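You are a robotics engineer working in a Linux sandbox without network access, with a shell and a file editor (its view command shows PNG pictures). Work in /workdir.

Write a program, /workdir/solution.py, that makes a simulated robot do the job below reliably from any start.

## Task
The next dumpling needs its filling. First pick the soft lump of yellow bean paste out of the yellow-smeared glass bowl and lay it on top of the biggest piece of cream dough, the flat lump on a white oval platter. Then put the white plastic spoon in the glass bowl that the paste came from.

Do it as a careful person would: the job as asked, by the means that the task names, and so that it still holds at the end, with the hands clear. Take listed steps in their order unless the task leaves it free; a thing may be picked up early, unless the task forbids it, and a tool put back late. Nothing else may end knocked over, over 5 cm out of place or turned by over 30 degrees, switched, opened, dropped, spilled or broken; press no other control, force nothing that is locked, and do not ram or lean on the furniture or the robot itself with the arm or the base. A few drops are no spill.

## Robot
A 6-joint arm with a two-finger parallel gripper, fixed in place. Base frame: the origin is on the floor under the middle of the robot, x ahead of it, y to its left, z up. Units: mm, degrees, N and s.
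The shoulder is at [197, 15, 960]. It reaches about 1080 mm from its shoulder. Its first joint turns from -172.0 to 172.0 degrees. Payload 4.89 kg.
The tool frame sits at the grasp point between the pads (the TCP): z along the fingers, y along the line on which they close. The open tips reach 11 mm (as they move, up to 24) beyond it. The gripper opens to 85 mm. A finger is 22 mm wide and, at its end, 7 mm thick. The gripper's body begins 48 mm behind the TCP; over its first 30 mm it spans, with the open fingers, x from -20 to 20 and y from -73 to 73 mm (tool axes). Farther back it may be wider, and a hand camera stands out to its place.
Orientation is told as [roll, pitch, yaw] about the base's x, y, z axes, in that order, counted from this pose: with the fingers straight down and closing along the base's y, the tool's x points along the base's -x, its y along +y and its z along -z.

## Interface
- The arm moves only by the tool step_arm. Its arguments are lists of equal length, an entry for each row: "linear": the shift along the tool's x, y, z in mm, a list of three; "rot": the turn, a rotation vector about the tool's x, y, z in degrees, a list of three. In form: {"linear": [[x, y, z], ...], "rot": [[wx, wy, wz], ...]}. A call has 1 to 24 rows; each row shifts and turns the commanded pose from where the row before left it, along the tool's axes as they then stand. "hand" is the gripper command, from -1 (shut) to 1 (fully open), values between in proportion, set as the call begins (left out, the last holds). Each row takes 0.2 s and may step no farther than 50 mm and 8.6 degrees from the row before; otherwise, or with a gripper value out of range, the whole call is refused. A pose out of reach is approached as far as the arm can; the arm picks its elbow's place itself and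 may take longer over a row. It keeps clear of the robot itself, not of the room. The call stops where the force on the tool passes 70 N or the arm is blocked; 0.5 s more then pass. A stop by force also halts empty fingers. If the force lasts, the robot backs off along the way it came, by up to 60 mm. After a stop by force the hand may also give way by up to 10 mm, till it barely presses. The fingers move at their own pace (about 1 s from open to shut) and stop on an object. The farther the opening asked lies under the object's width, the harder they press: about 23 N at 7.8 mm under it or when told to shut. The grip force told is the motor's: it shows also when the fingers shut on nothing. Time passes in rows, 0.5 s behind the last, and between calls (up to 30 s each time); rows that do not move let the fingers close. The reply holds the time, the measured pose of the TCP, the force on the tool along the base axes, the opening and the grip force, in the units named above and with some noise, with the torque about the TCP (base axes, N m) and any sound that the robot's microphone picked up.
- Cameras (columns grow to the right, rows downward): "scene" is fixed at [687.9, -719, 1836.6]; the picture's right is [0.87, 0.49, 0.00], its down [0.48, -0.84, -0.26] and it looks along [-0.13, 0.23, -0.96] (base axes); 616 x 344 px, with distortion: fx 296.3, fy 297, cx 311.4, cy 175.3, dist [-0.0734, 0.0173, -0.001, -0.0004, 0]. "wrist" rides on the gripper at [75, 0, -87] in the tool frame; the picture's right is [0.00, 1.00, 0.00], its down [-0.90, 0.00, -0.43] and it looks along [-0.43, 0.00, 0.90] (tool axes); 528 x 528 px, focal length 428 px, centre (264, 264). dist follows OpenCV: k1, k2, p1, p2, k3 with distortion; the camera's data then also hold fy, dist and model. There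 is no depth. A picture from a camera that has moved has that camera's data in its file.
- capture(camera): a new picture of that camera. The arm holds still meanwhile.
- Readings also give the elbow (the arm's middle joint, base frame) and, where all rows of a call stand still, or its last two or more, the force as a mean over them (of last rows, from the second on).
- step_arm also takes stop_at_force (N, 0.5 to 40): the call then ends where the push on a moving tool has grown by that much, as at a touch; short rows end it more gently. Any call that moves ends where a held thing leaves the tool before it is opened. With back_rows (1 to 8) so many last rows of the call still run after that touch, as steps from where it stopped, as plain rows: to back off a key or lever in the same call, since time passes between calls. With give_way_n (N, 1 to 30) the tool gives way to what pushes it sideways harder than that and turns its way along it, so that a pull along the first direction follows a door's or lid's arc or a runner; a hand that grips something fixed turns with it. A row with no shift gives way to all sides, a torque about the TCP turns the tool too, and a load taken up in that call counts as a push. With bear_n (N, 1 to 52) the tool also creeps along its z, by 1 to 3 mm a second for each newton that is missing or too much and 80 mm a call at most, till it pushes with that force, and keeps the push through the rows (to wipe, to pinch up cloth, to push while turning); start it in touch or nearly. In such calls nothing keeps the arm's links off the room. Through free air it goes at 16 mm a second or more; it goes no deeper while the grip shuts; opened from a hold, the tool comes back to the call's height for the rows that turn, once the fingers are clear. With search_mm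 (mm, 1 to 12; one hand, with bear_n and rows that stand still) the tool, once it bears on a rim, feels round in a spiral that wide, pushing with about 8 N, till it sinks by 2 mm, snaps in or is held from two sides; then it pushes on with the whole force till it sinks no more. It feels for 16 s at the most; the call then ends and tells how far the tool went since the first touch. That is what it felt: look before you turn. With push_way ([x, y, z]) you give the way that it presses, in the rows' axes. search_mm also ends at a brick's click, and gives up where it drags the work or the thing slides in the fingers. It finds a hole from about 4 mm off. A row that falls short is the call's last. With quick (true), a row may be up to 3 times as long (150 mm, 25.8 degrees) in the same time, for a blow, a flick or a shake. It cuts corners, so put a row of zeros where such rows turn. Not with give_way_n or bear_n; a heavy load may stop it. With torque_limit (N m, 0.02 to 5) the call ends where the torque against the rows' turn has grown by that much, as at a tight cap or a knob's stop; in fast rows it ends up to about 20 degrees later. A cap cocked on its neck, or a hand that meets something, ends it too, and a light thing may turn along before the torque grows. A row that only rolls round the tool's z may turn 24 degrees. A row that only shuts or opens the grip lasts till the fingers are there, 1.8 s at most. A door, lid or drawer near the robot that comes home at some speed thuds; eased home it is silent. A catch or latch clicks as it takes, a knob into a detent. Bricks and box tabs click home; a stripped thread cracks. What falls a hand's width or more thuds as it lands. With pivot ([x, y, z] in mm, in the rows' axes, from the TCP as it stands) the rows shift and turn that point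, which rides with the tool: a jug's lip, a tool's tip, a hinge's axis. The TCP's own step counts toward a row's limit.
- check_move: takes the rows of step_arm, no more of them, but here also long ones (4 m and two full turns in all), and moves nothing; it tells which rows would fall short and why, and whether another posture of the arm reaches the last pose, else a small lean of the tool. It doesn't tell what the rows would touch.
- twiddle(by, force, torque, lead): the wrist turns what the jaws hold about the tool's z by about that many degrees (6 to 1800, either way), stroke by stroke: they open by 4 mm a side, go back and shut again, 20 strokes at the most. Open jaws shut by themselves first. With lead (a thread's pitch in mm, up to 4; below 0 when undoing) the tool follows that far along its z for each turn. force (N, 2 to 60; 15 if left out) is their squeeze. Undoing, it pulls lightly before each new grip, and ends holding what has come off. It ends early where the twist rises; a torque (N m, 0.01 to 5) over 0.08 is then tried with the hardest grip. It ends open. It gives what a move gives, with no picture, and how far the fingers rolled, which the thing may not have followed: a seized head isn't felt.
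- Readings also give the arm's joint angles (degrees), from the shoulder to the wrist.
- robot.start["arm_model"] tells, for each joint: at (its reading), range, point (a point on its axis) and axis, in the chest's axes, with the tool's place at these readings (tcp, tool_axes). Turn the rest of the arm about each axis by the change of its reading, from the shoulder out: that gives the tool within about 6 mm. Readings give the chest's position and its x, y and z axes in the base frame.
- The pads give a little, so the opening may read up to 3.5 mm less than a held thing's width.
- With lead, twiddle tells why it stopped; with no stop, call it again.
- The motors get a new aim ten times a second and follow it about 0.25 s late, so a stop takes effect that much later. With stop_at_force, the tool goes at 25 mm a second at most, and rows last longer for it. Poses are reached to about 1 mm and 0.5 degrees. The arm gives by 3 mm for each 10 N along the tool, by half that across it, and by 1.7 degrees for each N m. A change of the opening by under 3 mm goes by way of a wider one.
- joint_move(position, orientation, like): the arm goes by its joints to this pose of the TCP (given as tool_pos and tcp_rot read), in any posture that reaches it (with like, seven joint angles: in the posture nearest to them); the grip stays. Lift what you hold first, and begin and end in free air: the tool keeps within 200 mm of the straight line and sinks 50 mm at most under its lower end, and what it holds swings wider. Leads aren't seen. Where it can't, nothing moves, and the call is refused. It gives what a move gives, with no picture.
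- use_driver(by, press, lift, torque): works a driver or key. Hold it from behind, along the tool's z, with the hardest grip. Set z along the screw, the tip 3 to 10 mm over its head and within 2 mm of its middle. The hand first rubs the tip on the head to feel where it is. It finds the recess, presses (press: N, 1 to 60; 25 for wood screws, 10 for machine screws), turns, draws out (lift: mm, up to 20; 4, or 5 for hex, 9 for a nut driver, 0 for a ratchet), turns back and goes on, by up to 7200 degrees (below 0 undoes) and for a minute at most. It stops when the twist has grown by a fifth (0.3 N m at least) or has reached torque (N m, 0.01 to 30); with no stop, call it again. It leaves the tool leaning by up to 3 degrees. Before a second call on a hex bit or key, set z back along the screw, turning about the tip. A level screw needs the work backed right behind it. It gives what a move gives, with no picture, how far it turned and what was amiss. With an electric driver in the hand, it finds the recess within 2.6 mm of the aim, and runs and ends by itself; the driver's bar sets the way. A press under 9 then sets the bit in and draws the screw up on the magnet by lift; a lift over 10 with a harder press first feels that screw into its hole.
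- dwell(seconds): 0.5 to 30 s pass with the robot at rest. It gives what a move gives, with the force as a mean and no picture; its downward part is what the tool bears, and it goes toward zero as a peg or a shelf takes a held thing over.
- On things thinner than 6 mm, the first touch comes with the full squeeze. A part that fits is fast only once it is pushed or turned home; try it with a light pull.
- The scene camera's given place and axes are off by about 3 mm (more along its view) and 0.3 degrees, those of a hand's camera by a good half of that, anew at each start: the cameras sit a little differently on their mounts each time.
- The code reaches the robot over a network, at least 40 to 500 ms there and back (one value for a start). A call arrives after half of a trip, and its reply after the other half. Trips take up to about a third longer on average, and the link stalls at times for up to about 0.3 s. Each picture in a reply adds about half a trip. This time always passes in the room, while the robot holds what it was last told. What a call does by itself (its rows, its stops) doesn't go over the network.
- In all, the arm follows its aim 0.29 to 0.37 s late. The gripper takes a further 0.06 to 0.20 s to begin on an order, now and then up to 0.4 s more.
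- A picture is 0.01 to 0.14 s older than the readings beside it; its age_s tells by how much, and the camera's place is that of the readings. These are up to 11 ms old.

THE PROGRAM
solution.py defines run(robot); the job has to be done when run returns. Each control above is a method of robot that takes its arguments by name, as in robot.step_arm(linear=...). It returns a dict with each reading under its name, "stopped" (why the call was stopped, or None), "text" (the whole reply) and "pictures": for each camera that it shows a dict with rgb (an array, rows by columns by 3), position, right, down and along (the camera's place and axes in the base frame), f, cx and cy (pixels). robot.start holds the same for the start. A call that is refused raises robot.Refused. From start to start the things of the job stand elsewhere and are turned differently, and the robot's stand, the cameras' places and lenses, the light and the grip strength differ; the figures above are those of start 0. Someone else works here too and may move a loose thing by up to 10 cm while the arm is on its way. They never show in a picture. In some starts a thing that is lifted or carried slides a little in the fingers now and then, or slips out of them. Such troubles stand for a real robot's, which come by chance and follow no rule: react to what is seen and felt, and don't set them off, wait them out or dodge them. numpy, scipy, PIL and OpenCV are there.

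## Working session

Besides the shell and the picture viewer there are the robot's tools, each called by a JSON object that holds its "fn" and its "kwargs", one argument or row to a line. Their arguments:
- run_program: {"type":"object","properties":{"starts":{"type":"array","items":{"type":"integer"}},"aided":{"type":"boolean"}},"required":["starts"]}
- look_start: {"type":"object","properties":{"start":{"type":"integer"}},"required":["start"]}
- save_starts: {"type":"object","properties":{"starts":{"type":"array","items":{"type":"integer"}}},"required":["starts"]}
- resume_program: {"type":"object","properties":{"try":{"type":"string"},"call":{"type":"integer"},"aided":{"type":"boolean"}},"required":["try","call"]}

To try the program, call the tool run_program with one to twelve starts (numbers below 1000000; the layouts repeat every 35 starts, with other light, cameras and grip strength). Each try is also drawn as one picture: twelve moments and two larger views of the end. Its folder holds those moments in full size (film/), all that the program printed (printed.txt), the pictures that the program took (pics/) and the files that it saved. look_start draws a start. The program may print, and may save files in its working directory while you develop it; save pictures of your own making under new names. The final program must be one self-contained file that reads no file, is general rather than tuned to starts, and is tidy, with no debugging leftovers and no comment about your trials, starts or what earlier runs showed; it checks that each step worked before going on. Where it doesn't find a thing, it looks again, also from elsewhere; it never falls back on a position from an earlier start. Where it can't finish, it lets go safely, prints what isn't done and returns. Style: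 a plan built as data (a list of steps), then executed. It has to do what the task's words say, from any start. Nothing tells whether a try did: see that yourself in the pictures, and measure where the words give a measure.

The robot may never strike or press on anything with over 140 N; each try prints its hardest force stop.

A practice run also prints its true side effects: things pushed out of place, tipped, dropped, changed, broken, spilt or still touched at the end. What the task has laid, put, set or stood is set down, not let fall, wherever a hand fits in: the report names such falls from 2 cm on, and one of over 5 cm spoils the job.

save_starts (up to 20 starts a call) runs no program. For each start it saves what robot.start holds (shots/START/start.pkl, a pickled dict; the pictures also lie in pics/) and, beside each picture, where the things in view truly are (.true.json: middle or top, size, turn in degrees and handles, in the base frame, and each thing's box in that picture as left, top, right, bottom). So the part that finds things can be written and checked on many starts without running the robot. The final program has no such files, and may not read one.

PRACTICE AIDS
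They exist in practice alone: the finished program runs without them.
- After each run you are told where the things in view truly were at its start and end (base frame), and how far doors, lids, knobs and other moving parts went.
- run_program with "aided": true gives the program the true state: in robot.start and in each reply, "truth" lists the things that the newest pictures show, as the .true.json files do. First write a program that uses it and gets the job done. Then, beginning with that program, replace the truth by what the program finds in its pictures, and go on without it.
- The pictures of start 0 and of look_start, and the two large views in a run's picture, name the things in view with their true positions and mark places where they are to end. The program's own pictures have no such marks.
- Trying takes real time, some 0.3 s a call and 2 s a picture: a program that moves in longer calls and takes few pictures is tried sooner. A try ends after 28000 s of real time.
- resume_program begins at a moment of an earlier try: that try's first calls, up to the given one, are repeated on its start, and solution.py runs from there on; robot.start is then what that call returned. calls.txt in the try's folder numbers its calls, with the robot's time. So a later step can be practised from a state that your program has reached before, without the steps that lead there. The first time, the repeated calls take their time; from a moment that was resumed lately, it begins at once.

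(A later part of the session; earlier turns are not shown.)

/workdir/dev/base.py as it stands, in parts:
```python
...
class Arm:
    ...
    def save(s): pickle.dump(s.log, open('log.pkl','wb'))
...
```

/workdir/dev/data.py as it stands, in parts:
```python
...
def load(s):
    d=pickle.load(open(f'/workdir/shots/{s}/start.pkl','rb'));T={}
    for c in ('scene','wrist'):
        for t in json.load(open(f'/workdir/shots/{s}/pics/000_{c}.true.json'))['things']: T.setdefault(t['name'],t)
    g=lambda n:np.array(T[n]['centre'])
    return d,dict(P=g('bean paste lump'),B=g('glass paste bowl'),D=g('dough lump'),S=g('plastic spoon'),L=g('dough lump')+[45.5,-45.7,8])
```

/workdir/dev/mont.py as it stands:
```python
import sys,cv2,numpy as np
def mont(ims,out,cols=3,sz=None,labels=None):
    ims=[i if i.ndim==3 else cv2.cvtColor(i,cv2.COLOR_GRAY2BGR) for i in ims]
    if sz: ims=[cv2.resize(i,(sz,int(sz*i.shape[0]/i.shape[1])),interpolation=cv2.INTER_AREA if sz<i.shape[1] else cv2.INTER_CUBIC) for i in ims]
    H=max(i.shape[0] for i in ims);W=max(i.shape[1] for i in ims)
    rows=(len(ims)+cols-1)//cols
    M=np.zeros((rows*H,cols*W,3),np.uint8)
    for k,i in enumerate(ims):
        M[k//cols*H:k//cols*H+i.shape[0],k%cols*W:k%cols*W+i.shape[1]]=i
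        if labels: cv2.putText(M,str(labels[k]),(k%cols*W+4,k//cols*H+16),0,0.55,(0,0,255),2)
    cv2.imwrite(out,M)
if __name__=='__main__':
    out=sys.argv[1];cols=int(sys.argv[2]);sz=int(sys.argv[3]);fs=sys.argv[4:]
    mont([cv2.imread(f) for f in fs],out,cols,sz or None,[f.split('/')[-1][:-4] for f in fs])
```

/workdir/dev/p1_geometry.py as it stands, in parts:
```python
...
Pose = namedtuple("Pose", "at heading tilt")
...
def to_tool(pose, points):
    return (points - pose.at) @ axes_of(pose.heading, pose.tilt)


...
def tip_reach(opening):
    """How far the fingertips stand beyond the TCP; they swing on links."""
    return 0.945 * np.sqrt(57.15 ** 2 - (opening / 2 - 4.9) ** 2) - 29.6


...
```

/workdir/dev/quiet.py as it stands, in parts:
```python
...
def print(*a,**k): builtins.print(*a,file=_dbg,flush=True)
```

```bash
cd /workdir; cat dev/p2_vision.py
```

```text
# ---------------------------------------------------------------- seeing

def blur(image, sigma):
    return cv2.GaussianBlur(image, (0, 0), sigma) if sigma > 0.3 else image


def disc(radius):
    size = 2 * max(1, round(radius)) + 1
    return cv2.getStructuringElement(cv2.MORPH_ELLIPSE, (size, size))


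def opened(mask, radius):
    return cv2.morphologyEx(mask.astype(np.uint8), cv2.MORPH_OPEN, disc(radius))


def closed(mask, radius):
    return cv2.morphologyEx(mask.astype(np.uint8), cv2.MORPH_CLOSE, disc(radius))


def grown(mask, radius):
    return cv2.dilate(mask.astype(np.uint8), disc(radius)) > 0


def outlines(mask):
    return cv2.findContours(mask.astype(np.uint8), cv2.RETR_EXTERNAL, cv2.CHAIN_APPROX_NONE)[0]


def filled(shape, contour):
    return cv2.drawContours(np.zeros(shape, np.uint8), [contour], 0, 1, -1) > 0


def stone_colour(rgb):
    """Mean colour of the speckled counter, against which all colours are judged."""
    rgb = rgb.astype(np.float32) + 4
    grey, smooth = np.log(rgb[..., 1]), blur(rgb, 3)
    speckle = cv2.medianBlur(np.abs(blur(grey, 0.7) - blur(grey, 3)), 5)
    speckle = cv2.erode(blur(speckle, 2), disc(4))
    plain = (smooth.min(2) > 0.65 * smooth.max(2)) & (smooth[..., 1] > 0.6 * np.median(rgb))
    stone = smooth[plain & (speckle >= np.percentile(speckle[plain], 75))]
    return np.median(stone / stone[:, 1:2], 0)


def channels(rgb):
    """Log brightness, and red and blue relative to green."""
    logs = np.log(np.maximum(rgb, 1))
    return logs[..., 1], logs[..., 0] - logs[..., 1], logs[..., 2] - logs[..., 1]


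class View:
    """One picture with its camera, balanced so that the counter is grey."""

    def __init__(self, picture, stone, correction=0.0):
        self.picture = picture
        self.eye = np.array(picture["position"], float) + correction
        self.axes = np.array([picture[k] for k in ("right", "down", "along")], float).T
        raw = picture["rgb"]
        rgb = (raw.astype(np.float32) + 4) / stone.astype(np.float32)
        burnt_yellow = (raw[..., 0] > 245) & (raw[..., 2] < 180)
        rgb[..., 0] = np.maximum(rgb[..., 0], 1.1 * rgb[..., 1] * burnt_yellow)
        self.rgb = rgb
        self.clear = np.ones(raw.shape[:2], np.float32)

    def project(self, points):
        local = (np.asarray(points, float) - self.eye) @ self.axes
        depth = np.maximum(local[..., 2], 1.0)
        x, y = (np.clip(local[..., k] / depth, -1.6, 1.6) for k in (0, 1))
        k1, k2, p1, p2, k3 = self.picture.get("dist", np.zeros(5))
        r2 = x * x + y * y
        gain = 1 + r2 * (k1 + r2 * (k2 + r2 * k3))
        x, y = (x * gain + 2 * p1 * x * y + p2 * (r2 + 2 * x * x),
                y * gain + 2 * p2 * x * y + p1 * (r2 + 2 * y * y))
        f = self.picture["f"]
        return np.stack([f * x + self.picture["cx"] - 0.5,
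                         self.picture.get("fy", f) * y + self.picture["cy"] - 0.5],
                        -1).astype(np.float32)

    def hide(self, points, margin=3):
        """Leave out the part of the picture that these points cover."""
        hull = cv2.convexHull(np.round(self.project(points)).astype(np.int32))
        self.clear[grown(filled(self.clear.shape, hull), margin)] = 0

    def pixel_size(self, point):
        return np.linalg.norm(point - self.eye) / self.picture["f"]

    def sample(self, points, image):
        """Values of the image at a table of points, and which of them are in sight."""
        where = self.project(points)
        return (cv2.remap(image, where, None, cv2.INTER_LINEAR, borderMode=cv2.BORDER_REPLICATE),
                cv2.remap(self.clear, where, None, cv2.INTER_LINEAR) > 0.99)


class Chart:
    """A square of a level plane, as the view shows it, seen from straight above."""

    def __init__(self, view, centre, half, cell):
        self.cell = cell
        self.corner = np.array(centre, float) - [half, half, 0]
        count = int(2 * half / cell) + 1
        points = self.place(np.stack(np.meshgrid(np.arange(count), np.arange(count)), -1))
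        image = blur(view.rgb, 0.4 * cell / view.pixel_size(np.array(centre, float)))
        self.rgb, self.seen = view.sample(points, image)

    def place(self, cells):
        cells = np.asarray(cells, float)
        return self.corner + np.insert(cells * self.cell, 2, 0, axis=-1)

    def colours(self, smoothing=0.0):
        return channels(blur(self.rgb, smoothing / self.cell))


def cell_for(view, point, finest):
    return float(np.clip(0.5 * view.pixel_size(point), finest, 2.0))


def find_lump(view, near, radius):
    """The compact lump, deep yellow or browned by a pinch; the smear is paler and ragged."""
    chart = Chart(view, near, radius + 25, cell_for(view, near, 0.5))
    _, red, blue = chart.colours(0.7)
    coloured = chart.seen & ((blue < -0.42) | ((red > 0.18) & (blue < -0.1))) & (red < 0.6)
    least_richness = 0.81 - 0.055 * chart.cell      # from afar the colour is washed out
    best, best_rank = None, 0.0
    for least_red in (-0.03, 0.035, 0.07):
        yellow = closed(coloured & (red > least_red), 2 / chart.cell)
        for contour in outlines(opened(yellow, 2.5 / chart.cell)):
            area = (cv2.contourArea(contour) + len(contour) / 2) * chart.cell ** 2
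            if not 160 < area < 1100:
                continue
            short, long = sorted(np.add(cv2.minAreaRect(contour)[1], 1) * chart.cell)
            inside = filled(yellow.shape, contour)
            depth, warmth = -np.percentile(blue[inside], 25), np.median(red[inside])
            at = chart.place(np.argwhere(inside).mean(0)[::-1])
            if (long > 55 or area < 0.6 * short * long or depth < 0.48
                    or depth + 3 * warmth < least_richness or apart(at, near) > radius):
                continue
            around = grown(inside, 10 / chart.cell) & ~inside
            alone = 1 - np.mean(blue[around] < -0.35)
            rank = (min(depth, 0.75) + 4 * min(warmth, 0.11) + 0.5 * alone
                    + 0.3 * min(area / 500, 1) - 0.2 * apart(at, near) / radius)
            if rank > best_rank + 0.03:
                best, best_rank = Patch(at, chart.place(contour[:, 0])), rank
    return best


def find_clutter(view, near):
    """Square millimetres round the lump that are taken up by something other than the ground."""
    chart = Chart(view, near, 50, 1.0)
    _, red, blue = chart.colours(1.5)
    warmth = red - blue
    other = (np.abs(warmth - np.median(warmth)) > 0.12) | (np.abs(red - np.median(red)) > 0.2)
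    other &= chart.seen & ~grown(blue < -0.3, 4)
    return chart.place(np.argwhere(opened(other, 2))[:, ::-1])


def find_rims(view, near, radius):
    """Middles of the bowls' rims, each with the share of yellow inside; near is at rim height."""
    chart = Chart(view, near, radius + BOWL_RADIUS + 10, cell_for(view, near, 1.5))
    light = chart.colours(1.3)[0]
    _, red, blue = chart.colours(2.0)
    seen = ~grown(~chart.seen, 3)
    slope = np.stack(np.gradient(light, chart.cell)[::-1])
    slope *= seen / (np.hypot(*slope) + 0.015)
    span = int(BOWL_RADIUS / chart.cell) + 3
    offsets = np.stack(np.meshgrid(*[np.arange(-span, span + 1) * chart.cell] * 2))
    distance = np.maximum(np.hypot(*offsets), 1e-6)
    ring = np.clip(1 - np.abs(distance - BOWL_RADIUS - 0.7) / (1.5 * chart.cell), 0, 1)
    ring, inside = ring / ring.sum(), (distance < BOWL_RADIUS) / np.sum(distance < BOWL_RADIUS)

    def gather(image, kernel):
        return cv2.filter2D(image.astype(np.float32), -1, kernel, borderType=cv2.BORDER_CONSTANT)

    votes = -sum(gather(s, ring * o / distance) for s, o in zip(slope, offsets))
    score = votes / np.sqrt(np.maximum(gather(seen, ring), 0.45))
    yellow = gather(seen * (blue < -0.2) * (red > -0.05) * (red < 0.12), inside)
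    convincing = 0.2 if radius < 200 else 0.39      # a wide search meets more chance rings
    rims = []
    while score.max() > convincing:
        cell = cv2.minMaxLoc(score)[3]
        rims.append((chart.place(cell), yellow[cell[::-1]]))
        cv2.circle(score, cell, int(1.7 * BOWL_RADIUS / chart.cell), 0, -1)
    return [rim for rim in rims if apart(rim[0], near) <= radius]


def find_bowl(view, near, radius):
    """The glass bowl that is smeared with more yellow than the lump alone would show."""
    at, yellow = max(find_rims(view, near, radius), key=lambda rim: rim[1], default=(None, 0))
    return Patch(at) if yellow > 0.034 else None


def white_patches(chart):
    """Convex outlines of the large bluish-white surfaces, each with its own mask."""
    light, red, blue = chart.colours(1.5)
    white = chart.seen & (red - blue < -0.17) & (red - blue > -0.42) & (red > -0.17)
    if not white.any():
        return []
    white &= light > np.percentile(light[white], 70) - 0.45
    white = closed(opened(white, 3 / chart.cell), 3 / chart.cell)
    return [(cv2.convexHull(c), filled(white.shape, c) & (white > 0)) for c in outlines(white)
            if cv2.contourArea(c) * chart.cell ** 2 > 4000]


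def dough_within(chart, hull, white):
    """Inner radius and core of the widest cream patch on this platter, paste included."""
    light, red, blue = (c - np.median(c[white]) for c in chart.colours(0.8))
    inside = ~grown(~filled(white.shape, hull), 4 / chart.cell)
    paste = grown((red - blue > 0.6) & (red > 0.08), 4.5 / chart.cell)
    cream = ((red - blue > 0.075) & (red > 0.02) & (light > -0.55)) | paste
    cream &= inside & chart.seen
    for gap in cv2.findContours(cream.astype(np.uint8), cv2.RETR_LIST, cv2.CHAIN_APPROX_NONE)[0]:
        if cv2.contourArea(gap) * chart.cell ** 2 < 120:
            cream |= filled(cream.shape, gap)
    depth = cv2.distanceTransform(cream.astype(np.uint8), cv2.DIST_L2, 5) * chart.cell
    if not 16 < depth.max() < 33:
        return None
    labels = cv2.connectedComponents((depth > 0.75 * depth.max()).astype(np.uint8))[1]
    core = chart.place(np.argwhere(labels == labels.flat[np.argmax(depth)])[:, ::-1])
    return depth.max(), Patch(core.mean(0), core)


def find_dough(view, near, radius):
    """Middle of the biggest piece of dough on a white platter."""
    chart = Chart(view, near, radius + 110, cell_for(view, near, 0.8))
    found = [dough_within(chart, *patch) for patch in white_patches(chart)]
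    found = [f for f in found if f and apart(f[1].at, near) <= radius]
    return max(found, key=lambda f: f[0])[1] if found else None


def find_platter_rim(view, near):
    """Points round the rim of the platter at this place; none unless all of it is in sight."""
    chart = Chart(view, near, 330, 2.0)
    for hull, _ in white_patches(chart):
        whole = 0.75 < cv2.contourArea(hull) * chart.cell ** 2 / PLATTER_AREA < 1.25
        if whole and cv2.pointPolygonTest(hull, [330 / chart.cell] * 2, False) > 0:
            return chart.place(outlines(filled(chart.seen.shape, hull))[0][:, 0])
    return np.empty((0, 3))


def spoon_edge(inner, outer):
    """How much a step of colour looks like the spoon's edge: it is whiter than the counter
    and the glass, and warmer than the platter."""
    (light_a, red_a, blue_a), (light_b, red_b, blue_b) = inner, outer
    whiter = (light_a + blue_a - light_b - blue_b) / 0.16
    warmer = (red_a - blue_a - red_b + blue_b) / 0.08
    tint = np.exp(-((red_a - blue_a + 0.145) / 0.11) ** 4)
    return np.tanh(np.maximum(whiter, np.minimum(warmer, 4 + 2 * whiter))) * tint


def fit_spoon(views, start, spread):
    """Fit the spoon's outline to the views; spread is that of x, y, z, heading and tilt."""
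    points, normals = spoon_outline(80)
    random = np.random.default_rng(0)
    first, spread = np.array([*start.at, start.heading, start.tilt]), np.array(spread, float)
    mean, scatter = first, np.diag(spread ** 2)
    for width in (3.0, 2.0, 1.2):
        gaps = [max(width, view.pixel_size(start.at)) for view in views]
        images = [blur(v.rgb, 0.45 * g / v.pixel_size(start.at)) for v, g in zip(views, gaps)]
        for _ in range(6):
            tries = random.multivariate_normal(mean, scatter, 300)
            poses = Spoon(tries[:, :3], tries[:, 3], tries[:, 4])
            scores = []
            for view, image, gap in zip(views, images, gaps):
                inner, seen_in = view.sample(spoon_points(poses, points - gap * normals), image)
                outer, seen_out = view.sample(spoon_points(poses, points + gap * normals), image)
                seen = seen_in & seen_out
                edge = spoon_edge(channels(inner), channels(outer))
                scores.append((edge * seen).sum(1) / np.maximum(seen.sum(1), 0.6 * len(points)))
            rank = np.mean(scores, 0) - 0.002 * (((tries - first) / spread) ** 2).sum(1)
            best = np.argsort(-rank)[:30]
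            mean = tries[best].mean(0)
            scatter = 1.3 * np.cov(tries[best].T) + np.diag((0.02 * spread) ** 2)
    return Spoon(mean[:3], wrap(mean[3]), mean[4]), float(np.min(scores, 0)[best[0]])


def find_spoon(view, near, radius):
    """Slide the spoon's outline over the view in all directions and refine the best match."""
    pad = 60
    chart = Chart(view, near, radius + 75, 1.6)
    colours = np.stack(chart.colours(1.3))
    edges = []
    for heading in range(0, 360, 15):
        step = np.round(direction(heading)[:2] * 2.2).astype(int)
        inner, outer = (np.roll(colours, tuple(s * step), (2, 1)) for s in (1, -1))
        edge = np.where(chart.seen, spoon_edge(inner, outer), 0.3).astype(np.float32)
        edges.append(np.pad(edge, pad))
    points, normals = spoon_outline(40)
    size, matches = len(chart.seen), []
    for heading, tilt in product(range(0, 360, 4), (0.0, 14.0)):
        outline = spoon_points(Spoon(near, heading, tilt), points) - view.eye
        cells = (view.eye + outline * (near[2] - view.eye[2]) / outline[:, 2:] - near) / chart.cell
        cells = np.clip(np.round(cells).astype(int), -pad, pad) + pad
        ways = np.round((heading_of(normals.T) + heading) / 15).astype(int) % len(edges)
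        total = sum(edges[w][y:y + size, x:x + size] for (x, y, _), w in zip(cells, ways))
        _, peak, _, cell = cv2.minMaxLoc(total)
        matches.append((peak, Spoon(chart.place(cell), heading, tilt)))
    rough = max(matches, key=lambda match: match[0])[1]
    spoon, score = fit_spoon([view], rough, (4, 4, 8, 3, 6))
    return spoon if score > 0.55 and apart(spoon.at, near) <= radius else None


def counter_height(views, near):
    """The level at which the counter's speckles coincide in two views."""
    def likeness(z, cell):
        charts = [Chart(view, at_height(near, z), 110, cell) for view in views]
        both = charts[0].seen & charts[1].seen
        a, b = ((c.colours()[0] - c.colours(4 * cell)[0]).clip(-0.2, 0.2)[both] for c in charts)
        return float(a @ b / (np.linalg.norm(a) * np.linalg.norm(b) + 1e-9))

    rough = max(near[2] + np.arange(-80.0, 81, 8), key=lambda z: likeness(z, 2.5))
    fine = max(rough + np.arange(-6, 6.1, 0.5), key=lambda z: likeness(z, 1.0))
    if likeness(fine, 1.0) < 0.25:
        raise Setback("the counter's height cannot be made out")
    return fine


Thing = namedtuple("Thing", "name find height range")      # range: how far off it is sought
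PASTE = Thing("bean paste", find_lump, LUMP_MIDDLE, 750)
DOUGH = Thing("big piece of dough", find_dough, DOUGH_MIDDLE, 750)
BOWL = Thing("paste bowl", find_bowl, BOWL_HEIGHT, 750)
SPOON = Thing("spoon", find_spoon, 20.0, 260)
```

```bash
cd /workdir; ls runs | tail -30; cat dev/harness.py; cat dev/stats.py; cat runs/047_start20/debug.txt | head -70
```

```text
038_start20
039_start28
040_start20
040_start25
040_start28
040_start29
040_start30
040_start33
041_start28
042_start28
043_start28
044_start10
044_start25
044_start28
044_start33
045_start10
045_start20
045_start33
046_start10
046_start14
046_start2
046_start20
046_start25
046_start8
047_start10
047_start15
047_start2
047_start20
047_start25
047_start7


# ---- practice harness (not part of the final program)
import pickle as _pk, time as _tm, sys as _sys, traceback as _tb, builtins as _bi
_dbg=open('debug.txt','w'); _LOG=[]
np.set_printoptions(legacy='1.25',precision=1,suppress=True,linewidth=200)
def _d(*a): _bi.print(*a,file=_dbg,flush=True)
def print(*a): _bi.print(*a); _d('PRINT',*a)
def _stack(): return '/'.join(f.name for f in _tb.extract_stack()[:-2] if f.name in vars(Job) or f.name in vars(Arm))
class _Robot:
    def __init__(s,r): s.r=r; s.start=r.start; s.Refused=r.Refused; s.last=r.start; s.truth={}; s.n=0; s.note(r.start)
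    def note(s,r):
        for t in r.get('truth') or []:
            n=t['name']
            if n in('bean paste lump','dough lump','plastic spoon','glass paste bowl'):
                if n not in s.truth or np.linalg.norm(np.subtract(t['centre'],s.truth[n]['centre']))>2: _d('      TRUE',n,t['centre'],t.get('yaw'),t.get('tilt'))
                s.truth[n]=t
    def step_arm(s,**k):
        r=s.r.step_arm(**k); s.last=r; s.n+=1
        _d(s.n,f"t={r['time_s']}",_stack(),len(k['linear']),{a:round(b,2) for a,b in k.items() if a not in('linear','rot')},r['tool_pos'],r['tcp_rot'],'w',r['grip_width'],r['grip_force'],'F',r['force'],r['stopped'] or '',[l for l in r['text'].split('\n') if 'sound' in l.lower()] or '')
        return r
    def capture(s,camera):
        r=s.r.capture(camera=camera); s.n+=1; _d(s.n,'PIC',len(_LOG),camera,_stack()); s.note(r)
        _LOG.append(dict(tag=_stack().split('/')[0],cam=camera,pic=r['pictures'][camera],truth=dict(s.truth),width=s.last['grip_width'],p=s.last['tool_pos'],rpy=s.last['tcp_rot']))
        return r
def _wrap(f,show):
    def g(*a,**k):
        r=f(*a,**k); _d('      ',f.__name__,show(a,r)); return r
    g.__name__=f.__name__; return g
_at=lambda r: None if r is None else (r.at,)+tuple(round(float(x),1) for x in r[1:] if x is not None and np.ndim(x)==0)
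find_lump=_wrap(find_lump,lambda a,r:(a[1],a[2],'->',_at(r),None if r is None else np.array(cv2.minAreaRect(r.outline[:,:2].astype(np.float32))[1])))
fit_spoon=_wrap(fit_spoon,lambda a,r:(len(a[0]),_at(r[0]),round(r[1],2)))
counter_height=_wrap(counter_height,lambda a,r:r)
crossing=_wrap(crossing,lambda a,r:r)
find_rims=_wrap(find_rims,lambda a,r:[(x[:2],round(float(y),3)) for x,y in r])
Job.spot=_wrap(Job.spot,lambda a,r:(a[1].name,a[3],a[4],'->',_at(r)))
Job.choose=_wrap(Job.choose,lambda a,r:(round(r.cost,1),_at(r.pose),round(r.opening,1),r.closed,'counter',round(a[0].counter,1)))
Job.lower=_wrap(Job.lower,lambda a,r:r)
_run=run
def run(robot):
    try: _run(_Robot(robot))
    finally: _pk.dump(_LOG,open('log.pkl','wb'))
import pickle,sys,glob,re
exec(open('/workdir/dev/p1_geometry.py').read())
np.set_printoptions(legacy='1.25',precision=1,suppress=True,linewidth=200)
for r in sorted(glob.glob('/workdir/runs/'+sys.argv[1]+'_start*')):
    try: L=pickle.load(open(r+"/log.pkl","rb")); out=[]
    except FileNotFoundError: continue
    for l in L:
        P=Pose(np.array(l['p']),l['rpy'][2],-l['rpy'][1])
        if l['tag']=='put_spoon' and l['cam']=='wrist' and 'plastic spoon' in l['truth']: out.append('S%s w%.1f'%(to_tool(P,np.array(l['truth']['plastic spoon']['centre']))[::2],l['width']))
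    Q=[to_tool(Pose(np.array(l['p']),l['rpy'][2],-l['rpy'][1]),np.array(l['truth']['bean paste lump']['centre']))[2] for l in L if l['tag']=='lay_paste' and 'bean paste lump' in l['truth']]
    t=open(r+'/debug.txt').read()
    low=[None if x=='None' else round(float(x),1) for x in re.findall(r'lower (\S+)\n',t)]
    sc=re.findall(r'fit_spoon .*, ([\d.-]+)\)\n',t)
    print(r.split('/')[-1],'lumpz',np.array(Q),' '.join(out),'touch',low,'fit',' '.join(sc))
      TRUE bean paste lump [706.0, -525.0, 805.0] None None
      TRUE dough lump [712.0, -242.0, 810.0] None None
      TRUE plastic spoon [824.0, -263.0, 823.0] -174.0 14
      TRUE glass paste bowl [670.0, -621.0, 832.0] -136.0 0
       spot ('bean paste', array([ 571.8, -350.8,  805.5]), 750, '->', (array([ 707.9, -516. ,  805.5]),))
1 t=5.5 survey/look/move/send 15 {} [668.2, -535.1, 1026.2] [0.1, 5.2, -38.6] w 84.9 0.1 F [0.1, -0.4, 0.1]  
2 PIC 0 wrist survey/look/view_of
3 t=7.5 survey/look/move/send 5 {} [719.0, -471.7, 1025.5] [0.0, 5.1, -38.6] w 84.9 0.0 F [-0.2, 0.7, -0.3]  
4 PIC 1 wrist survey/look/view_of
       counter_height 802.0
       spot ('bean paste', array([ 707.9, -516. ,  807.5]), 750, '->', (array([ 708.2, -515.5,  807.5]),))
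       find_lump (array([ 708.2, -515.5,  807.5]), 20, '->', (array([ 708.1, -523.9,  807.5]),), array([21.6, 36.4]))
       spot ('bean paste', array([ 708.2, -515.5,  807.5]), 750, '->', (array([ 708.1, -523.9,  807.5]),))
       spot ('big piece of dough', array([ 572.4, -350.5,  814. ]), 750, '->', (array([ 717.2, -243.5,  814. ]),))
       find_rims [(array([ 672.2, -620. ]), 0.11), (array([ 957.2, -545. ]), 0.0), (array([240.2, 170.5]), 0.0)]
       spot ('paste bowl', array([ 717.2, -243.5,  866. ]), 750, '->', (array([ 672.2, -620. ,  866. ]),))
       fit_spoon (1, (array([ 825.8, -266.4,  822.2]), 5.8, 14.6), 0.89)
       spot ('spoon', array([ 717.2, -243.5,  822. ]), 260, '->', (array([ 825.8, -266.4,  822.2]), 5.8, 14.6))
       find_rims [(array([ 673.4, -621. ]), 0.11), (array([ 956.9, -546. ]), 0.0)]
5 t=19.2 grip_paste/locate/look/move/send 4 {} [701.8, -517.4, 1003.5] [0.0, 4.8, -39.0] w 84.9 0.0 F [-0.3, 0.5, -0.4]  
6 PIC 2 wrist grip_paste/locate/look/view_of
       spot ('bean paste', array([ 708.1, -523.9,  807.5]), 120, '->', (array([ 707.9, -523.9,  807.5]),))
       find_rims [(array([ 672.4, -622.4]), 0.14), (array([ 775.9, -364.4]), -0.0), (array([ 865.9, -610.4]), 0.0)]
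       spot ('paste bowl', array([ 707.9, -523.9,  866. ]), 190, '->', (array([ 672.4, -622.4,  866. ]),))
7 t=21.4 grip_paste/second_look/look_past_glass/look/move/send 4 {} [745.8, -463.2, 1005.0] [0.0, 4.8, -39.0] w 84.9 0.0 F [-0.4, -1.0, -0.8]  
8 PIC 3 wrist grip_paste/second_look/look_past_glass/look/view_of
       find_lump (array([ 707.9, -523.9,  807.5]), 25, '->', (array([ 707.9, -523.8,  807.5]),), array([21.6, 36.1]))
       crossing (array([ 708. , -524. ,  807.1]), 0.13190563624526289)
       choose (54.4, (array([ 709.5, -521. ,  827.5]), 242.0, 15.0), 46.0, 25.156255582891944, 'counter', 802.0)
9 t=24.8 grip_paste/hover/set_opening 1 {'hand': 0.08} [745.8, -463.3, 1005.0] [0.0, 4.8, -39.0] w 46.6 0.0 F [0.4, 0.6, -0.6]  
10 t=28.3 grip_paste/hover/move/send 14 {} [721.8, -498.2, 936.9] [0.0, -15.1, -117.8] w 46.6 0.1 F [0.1, -1.3, -0.8]  
11 t=31.5 grip_paste/hover/feel/send 12 {'stop_at_force': 4.0} [715.3, -510.1, 888.7] [0.0, -15.1, -117.8] w 46.6 0.0 F [-0.2, -0.4, 0.7]  
12 PIC 4 wrist grip_paste/hover/view_of
       find_lump (array([ 708. , -524. ,  807.1]), 10, '->', (array([ 706.7, -524.1,  807.1]),), array([25.7, 36.1]))
13 t=35.1 grip_paste/lower/feel/send 13 {'stop_at_force': 3.5} [707.9, -520.7, 839.8] [0.0, -15.1, -117.8] w 46.6 0.1 F [-0.3, 0.6, 0.0]  
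14 t=37.9 grip_paste/lower/feel/send 16 {'stop_at_force': 2.5} [708.2, -521.6, 823.6] [0.0, -15.0, -117.8] w 46.6 0.1 F [-0.6, -0.2, 1.0] stopped in row 11: the force on the tool changed by as much as was asked; the commanded pose now lies on the row's line, as far along as the tool got 
       lower -3.9107014565259988
15 t=39.2 grip_paste/move/send 3 {} [707.5, -522.0, 827.1] [0.0, -15.1, -117.8] w 46.6 0.0 F [0.6, -0.2, -0.1]  
16 t=40.5 grip_paste/close_softly/set_opening 1 {'hand': -0.24} [707.5, -522.0, 827.1] [0.0, -15.0, -117.8] w 32.3 0.0 F [-1.1, 0.1, 0.3]  
17 t=41.7 grip_paste/close_softly/set_opening 1 {'hand': -0.02} [707.5, -522.0, 827.1] [0.0, -15.1, -117.8] w 41.1 0.1 F [0.1, -0.4, 0.2]  
18 t=47.4 grip_paste/close_softly/set_opening 1 {'hand': -0.28} [707.4, -522.0, 827.1] [0.0, -15.1, -117.8] w 30.4 0.4 F [0.6, 0.1, -0.5]  
19 t=48.5 grip_paste/close_softly/set_opening 1 {'hand': -0.06} [707.5, -522.0, 827.1] [0.0, -15.1, -117.8] w 40.4 0.2 F [0.3, -0.4, -1.2]  
20 t=54.3 grip_paste/close_softly/set_opening 1 {'hand': -0.32} [707.4, -522.0, 827.1] [0.0, -15.1, -117.8] w 28.2 0.6 F [0.1, 0.5, -0.1]  
21 t=55.4 grip_paste/close_softly/set_opening 1 {'hand': -0.11} [707.4, -522.0, 827.1] [0.0, -15.1, -117.8] w 38.6 0.0 F [-1.1, 0.1, 0.1]  
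22 t=56.5 grip_paste/close_softly/set_opening 1 {'hand': -0.37} [707.5, -522.0, 827.1] [0.0, -15.1, -117.8] w 27.7 0.0 F [-0.1, -0.2, 0.1]  
23 t=57.9 grip_paste/close_softly/set_opening 1 {'hand': -0.15} [707.5, -522.0, 827.1] [0.0, -15.0, -117.8] w 36.2 0.2 F [-0.2, 0.7, 0.0]  
24 t=59.0 grip_paste/close_softly/set_opening 1 {'hand': -0.41} [707.5, -522.0, 827.3] [0.0, -15.1, -117.8] w 25.5 0.3 F [-0.1, -0.3, -0.5]  
25 t=61.8 lay_paste/rise/move/send 10 {} [718.1, -504.2, 903.1] [0.0, -15.0, -117.8] w 25.5 0.0 F [0.1, 0.5, 0.2]  
26 PIC 5 wrist lay_paste/paste_in_hand/view_of
      TRUE bean paste lump [717.0, -507.0, 879.0] None None
       find_lump (array([ 717.3, -506.3,  881.3]), 18, '->', (array([ 716.8, -506.9,  881.3]),), array([33.1, 22.8]))
27 t=66.2 lay_paste/locate/look/move/send 17 {} [739.3, -252.7, 887.2] [0.2, 5.1, -20.3] w 25.5 0.0 F [-0.3, -0.8, 0.4]  
28 PIC 6 wrist lay_paste/locate/look/view_of
      TRUE bean paste lump [735.0, -250.0, 863.0] None None
       spot ('big piece of dough', array([ 717.2, -243.5,  812. ]), 120, '->', (array([ 711.6, -241.9,  812. ]),))
       choose (30.1, (array([ 712.4, -239.1,  844.6]), -107.8, 15.0), 34.5, None, 'counter', 800.0)
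29 t=70.4 lay_paste/move/send 15 {} [713.7, -239.6, 884.0] [0.1, -15.0, -108.1] w 25.5 0.0 F [-0.2, 0.7, -0.2]  
30 PIC 7 wrist lay_paste/paste_in_hand/view_of
      TRUE bean paste lump [697.0, -232.0, 818.0] None None
       find_lump (array([ 712.9, -242.5,  862.2]), 18, '->', None, None)
PRINT lay paste: the bean paste is not in the hand
31 t=72.6 check_paste/lies_at/rise/move/send 6 {} [718.7, -223.3, 946.1] [0.0, -15.0, -108.0] w 25.5 0.1 F [-0.6, 0.5, -0.1]  
32 t=76.3 check_paste/lies_at/locate/look/move/send 15 {} [705.2, -236.7, 1002.1] [0.0, 4.8, -20.3] w 25.5 0.0 F [-0.3, 0.7, -0.1]  
33 PIC 8 wrist check_paste/lies_at/locate/look/view_of
       spot ('bean paste', array([ 713.7, -239.6,  805.5]), 120, '->', (array([ 703.4, -232.6,  805.5]),))
       spot ('big piece of dough', array([ 711.6, -241.9,  812. ]), 120, '->', (array([ 709.9, -240.3,  812. ]),))
34 t=78.6 grip_spoon/locate/look/move/send 5 {} [815.6, -264.6, 1015.6] [-0.1, 4.8, -19.3] w 25.5 0.1 F [0.1, 0.8, 0.0]  
35 PIC 9 wrist grip_spoon/locate/look/view_of
       fit_spoon (1, (array([ 827.7, -263.5,  817.6]), 4.6, 0.8), 0.96)
       spot ('spoon', array([ 825.8, -266.4,  820.2]), 120, '->', (array([ 827.7, -263.5,  817.6]), 4.6, 0.8))
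```

```bash
cd /workdir; cat > /tmp/t40.py <<'EOF'
import pickle,sys,glob,re
exec(open('/workdir/dev/p1_geometry.py').read())
np.set_printoptions(legacy='1.25',precision=1,suppress=True,linewidth=200)
pat=sys.argv[1]
for r in sorted(glob.glob('/workdir/runs/'+pat+'_start*')):
    try: L=pickle.load(open(r+"/log.pkl","rb"))
    except Exception: continue
    t=open(r+'/debug.txt').read()
    Q=[(to_tool(Pose(np.array(l['p']),l['rpy'][2],-l['rpy'][1]),np.array(l['truth']['bean paste lump']['centre']))-[0,0,tip_reach(l['width'])],l['width']) for l in L if l['tag']=='lay_paste' and 'bean paste lump' in l['truth']]
    ch=re.findall(r'choose \(([\d.]+), \(array\(.*?\), ([-\d.]+), ([-\d.]+)\), ([\d.]+), ([\d.]+),',t)
    end=[l for l in L if l['tag']=='check_paste' and 'bean paste lump' in l['truth'] and 'dough lump' in l['truth']]
    e=np.subtract(end[-1]['truth']['bean paste lump']['centre'],end[-1]['truth']['dough lump']['centre']) if end else None
    print(r.split('/')[-1],[(c[2],c[3],c[4][:4]) for c in ch],'w',Q[0][1] if Q else None,'beyond tip',np.array([q[0][2] for q in Q]),'end',e,'LOST' if 'paste is not in' in t else '')
EOF
python3 /tmp/t40.py "0[34]?"
```

```text
030_start28 [] w None beyond tip [] end None 
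032_start28 [] w None beyond tip [] end None Traceback (most recent call last):
  File "/tmp/t40.py", line 8, in <module>
    t=open(r+'/debug.txt').read()
      ~~~~^^^^^^^^^^^^^^^^
FileNotFoundError: [Errno 2] No such file or directory: '/workdir/runs/033_start28/debug.txt'
```

```bash
cd /workdir; sed -i "s|    t=open(r+'/debug.txt').read()|    try: t=open(r+'/debug.txt').read()\n    except Exception: continue|" /tmp/t40.py; python3 /tmp/t40.py "0[1234]?" | cut -c1-210 | grep -v 'w None' | tail -110
```

```text
013_start12 [] w 27.3 beyond tip [-3.3 -3.3 -3.3] end [-4. -1. 11.] 
013_start16 [] w 17.7 beyond tip [-3.6 -2.8 -2.8] end [-4. -2. 11.] 
014_start0 [('0.0', '32.6', '18.3')] w 18.6 beyond tip [-3.6 -3.6] end [-1. -4. 11.] 
014_start12 [('10.0', '47.3', '30.8')] w 29.1 beyond tip [0.1 0.1] end [ 2.  3. 11.] 
014_start16 [('0.0', '32.6', '18.3')] w 17.9 beyond tip [-2.6 -2.6] end [-5. -4. 11.] 
016_start10 [('15.0', '47.4', '29.1'), ('-5.0', '35.1', '20.5')] w 28.3 beyond tip [ 0.  45.3 74.9 -5.  -4.7 -5.5] end [-1.  4. 11.] LOST
016_start11 [('0.0', '32.4', '18.1'), ('0.0', '29.2', '15.4')] w 18.3 beyond tip [-4.2 -4.3 -4.7 -1.7 -2.2 -1.5] end [-3. -1. 13.] 
016_start19 [('20.0', '34.0', '18.2')] w 17.7 beyond tip [-0.7 -0.7 -0.8] end [-2. -2. 11.] 
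016_start20 [('20.0', '46.1', '28.2'), ('30.0', '42.7', '25.1')] w 23.3 beyond tip [ 0.3  0.8 31.8] end [-7.  0. 13.] LOST
016_start49 [('0.0', '46.7', '28.2')] w 26.1 beyond tip [-4.6 -3.9 -4.2] end [ 1. -1. 11.] 
016_start7 [('0.0', '47.1', '28.8')] w 26.3 beyond tip [-4.4 -4.5 -3.9] end [-3. -1. 11.] 
024_start4 [('0.0', '32.2', '17.6')] w 17.6 beyond tip [-4.2 -4.  -3.5] end [-1.  3. 11.] 
025_start1 [('0.0', '32.2', '17.5')] w 17.3 beyond tip [-3.7 -3.8 -4.3] end [-3. -3. 11.] 
025_start11 [('0.0', '32.3', '17.7')] w 17.3 beyond tip [-5.3 -5.1 -5.2] end [-3.  1. 11.] 
025_start14 [('5.0', '47.3', '25.3')] w 24.6 beyond tip [-4.3 -3.8 -4. ] end [-1. -2. 11.] 
025_start2 [('5.0', '32.2', '17.6')] w 17.6 beyond tip [-3.6 -3.3 -2.8] end [-1. -1. 11.] 
025_start20 [('20.0', '46.3', '24.9')] w 22.3 beyond tip [-1.2 -1.8 -1.4] end [-3. -1. 11.] 
025_start24 [('0.0', '47.4', '25.4')] w 24.4 beyond tip [-5.1 -4.3 -4.7] end [ 0. -3. 11.] 
025_start44 [('0.0', '32.6', '17.8')] w 17.6 beyond tip [-3.6 -4.  -4. ] end [-2.  2. 11.] 
025_start45 [('15.0', '47.1', '25.2')] w 24.3 beyond tip [-0.7 -0.9  0.2] end [ 1. -2. 11.] 
025_start5 [('10.0', '36.6', '17.6')] w 16.8 beyond tip [-3.4 -2.9 -3.2] end [ 1.  0. 11.] 
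025_start8 [('0.0', '47.1', '25.2')] w 24.6 beyond tip [-4.2 -4.1 -4.8] end [ 0. -1. 11.] 
026_start13 [('0.0', '32.6', '17.9')] w 16.7 beyond tip [-4.2 -4.2 -4.5] end [-2.  0. 11.] 
026_start15 [('0.0', '47.4', '25.4')] w 24.5 beyond tip [-3.4 -3.9 -4. ] end [-4.  1. 11.] 
026_start17 [('0.0', '32.6', '17.8')] w 17.1 beyond tip [-3.6 -4.  -4.5] end [-2.  1. 11.] 
026_start21 [('0.0', '32.4', '17.7')] w 17.6 beyond tip [-4.3 -3.8 -3.8] end [-4.  1. 11.] 
026_start22 [('0.0', '32.4', '17.7')] w 16.9 beyond tip [-4.3 -4.  -3.8] end [-2.  0. 11.] 
026_start23 [('0.0', '32.6', '17.9')] w 17.0 beyond tip [-4.2 -3.8 -3.7] end [-4.  0. 11.] 
026_start6 [('0.0', '32.2', '17.6')] w 16.3 beyond tip [-3.8 -3.9 -3.9] end [-3.  1. 11.] 
026_start9 [('0.0', '31.9', '17.3')] w 17.6 beyond tip [-4.1 -3.7 -3.6] end [-2.  1. 11.] 
027_start25 [('0.0', '34.3', '17.8'), ('0.0', '28.2', '13.4')] w 16.5 beyond tip [-4.2 49.9 48.3 -4.3 -5.  -4.4] end [-4.  3. 12.] LOST
027_start26 [('0.0', '32.2', '17.5'), ('0.0', '29.5', '14.4')] w 17.3 beyond tip [-4.1 51.  47.2 -2.4 -2.7 -2.7] end [-2.  4. 12.] LOST
027_start28 [('0.0', '32.6', '17.9')] w 17.2 beyond tip [72.1] end [  -6. -283.   -4.] LOST
027_start31 [('0.0', '32.2', '17.6'), ('-5.0', '49.5', '25.0')] w 15.5 beyond tip [-4.4 52.7 50.3 -6.  -5.9 -5.6] end [-2.  2. 13.] LOST
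040_start20 [('20.0', '46.5', '25.2'), ('0.0', '34.3', '17.7')] w 24.6 beyond tip [-0.  52.3 33.9  0.5  0.9  1.4] end [ 1.  0. 11.] LOST
040_start25 [('0.0', '34.3', '17.8'), ('0.0', '27.7', '13.0')] w 15.6 beyond tip [-4.4 49.9 44.5 -5.9 -5.2 -5.8] end [-5.  3. 13.] LOST
040_start28 [('0.0', '32.3', '17.6'), ('0.0', '25.5', '11.3')] w 18.0 beyond tip [71.4 -4.5] end [222. 187. 171.] LOST
040_start29 [('0.0', '32.2', '17.6'), ('0.0', '31.4', '15.8')] w 17.6 beyond tip [-3.8 41.5 37.5 -7.3 -7.7 -7.4] end [-5. -5. 12.] LOST
040_start30 [('0.0', '32.4', '17.7'), ('0.0', '31.9', '16.2'), ('0.0', '30.1', '13.9'), ('0.0', '29.8', '13.7')] w 17.7 beyond tip [-4.  48.  46.  64.8 64.9 -0.9 -0.9 -0.9] end [-7.  0. 12.] LOST
040_start33 [('0.0', '32.6', '17.8'), ('0.0', '24.0', '10.1'), ('0.0', '45.2', '22.2'), ('0.0', '47.2', '21.7'), ('0.0', '47.2', '21.7'), ('0.0', '47.4', '21.8'), ('0.0', '47.4', '21.8')] w 17.6 beyond tip [-4.
044_start10 [('15.0', '47.6', '25.6'), ('0.0', '33.1', '18.4'), ('-15.0', '29.1', '14.1')] w 25.5 beyond tip [-0.7 52.  59.9 66.  -2.5 -2.6 -3. ] end [-2.  3. 12.] LOST
044_start25 [('10.0', '32.5', '19.0'), ('0.0', '26.2', '12.6'), ('0.0', '44.6', '21.8')] w 19.5 beyond tip [ -1.8  46.   46.9  -2.5  -2.   -1.7   2.   42.5 159.9 161.2  38.2] end [ 5. -2. 10.] LOST
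044_start28 [('0.0', '32.5', '19.0'), ('15.0', '48.6', '24.6')] w 18.5 beyond tip [-3.4 51.5 52.1 -1.1 -1.1 -0.9] end [-6.  4. 11.] LOST
044_start33 [('0.0', '32.6', '19.0'), ('0.0', '30.6', '16.3')] w 19.5 beyond tip [-3.3 52.4 47.1 -4.1 -4.  -3.2] end [-5.  5. 11.] LOST
045_start10 [('15.0', '47.4', '25.4'), ('0.0', '32.6', '18.0'), ('-15.0', '32.3', '16.7'), ('15.0', '28.7', '13.0')] w 25.8 beyond tip [ 0.3 68.3 66.3 71.1 -1.6 -1.  -1.3] end [-5.  8. 12.] LOST
045_start20 [('15.0', '45.9', '24.9'), ('0.0', '34.8', '19.8')] w 22.4 beyond tip [-1.5 61.7 -3.5 -2.9 -2.9] end [ 2.  1. 10.] LOST
045_start33 [('0.0', '32.6', '19.0'), ('0.0', '31.0', '16.6')] w 19.5 beyond tip [-3.5 64.5 47.8 45.  -2.8 -2.7 -2.5] end [-2.  5. 12.] LOST
047_start10 [('15.0', '47.4', '25.4')] w 25.5 beyond tip [-0.6 -0.5 -0.1] end [ 2.  1. 11.] 
047_start15 [('0.0', '47.1', '25.2')] w 25.6 beyond tip [-3.4 -3.4 -3.4] end [-3.  0. 11.] 
047_start2 [('5.0', '32.2', '18.7')] w 18.9 beyond tip [-2.7 -3.1 -3.3] end [-3.  2. 11.] 
047_start20 [('15.0', '46.0', '25.1')] w 25.5 beyond tip [ 0.2  0.7 39.3] end [-15.  10.   8.] LOST
047_start25 [('5.0', '33.1', '18.7')] w 18.5 beyond tip [-2.7 -3.5 -3. ] end [-4.  1. 11.] 
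047_start7 [('0.0', '47.1', '25.2')] w 25.7 beyond tip [-3.5 -2.9 -3.3] end [-3.  0. 11.] 
```

```bash
cd /workdir; cat dev/pics.py; cat > /tmp/crop.py <<'EOF'
import pickle,sys,numpy as np,cv2
from PIL import Image
out=[]
for a in sys.argv[1:]:
    run,idx=a.split(':')
    L=pickle.load(open(f'/workdir/runs/{run}/log.pkl','rb'))
    for i in idx.split(','):
        im=L[int(i)]['pic']['rgb'][190:430,144:384].copy()
        im=cv2.resize(im,(360,360),interpolation=cv2.INTER_CUBIC)
        cv2.putText(im,f"{run}:{i} w{L[int(i)]['width']}",(4,14),0,0.45,(255,0,0),1)
        out.append(im)
while len(out)%4: out.append(np.zeros_like(out[0]))
Image.fromarray(np.vstack([np.hstack(out[i:i+4]) for i in range(0,len(out),4)])).save('/tmp/a.png')
EOF
python3 /tmp/crop.py 047_start20:4,5,6,7 047_start10:4,5,6,7 047_start7:4,5,6,7
```

```text
import sys,pickle
sys.path.insert(0,'/workdir/dev')
from mont import mont
# pics.py cols size run:idx,idx run:tag ...
ims=[];lab=[]
for a in sys.argv[3:]:
    r,sel=a.split(':'); sel=sel.split(',')
    for k,l in enumerate(pickle.load(open(f'/workdir/runs/{r}/log.pkl','rb'))):
        if str(k) in sel or l['tag'] in sel or sel==['all']: ims.append(l['pic']['rgb'][:,:,::-1].copy());lab.append(r.split('start')[-1]+' '+str(k)+' '+l['tag'])
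mont(ims,'/tmp/a.png',int(sys.argv[1]),int(sys.argv[2]),lab)
```

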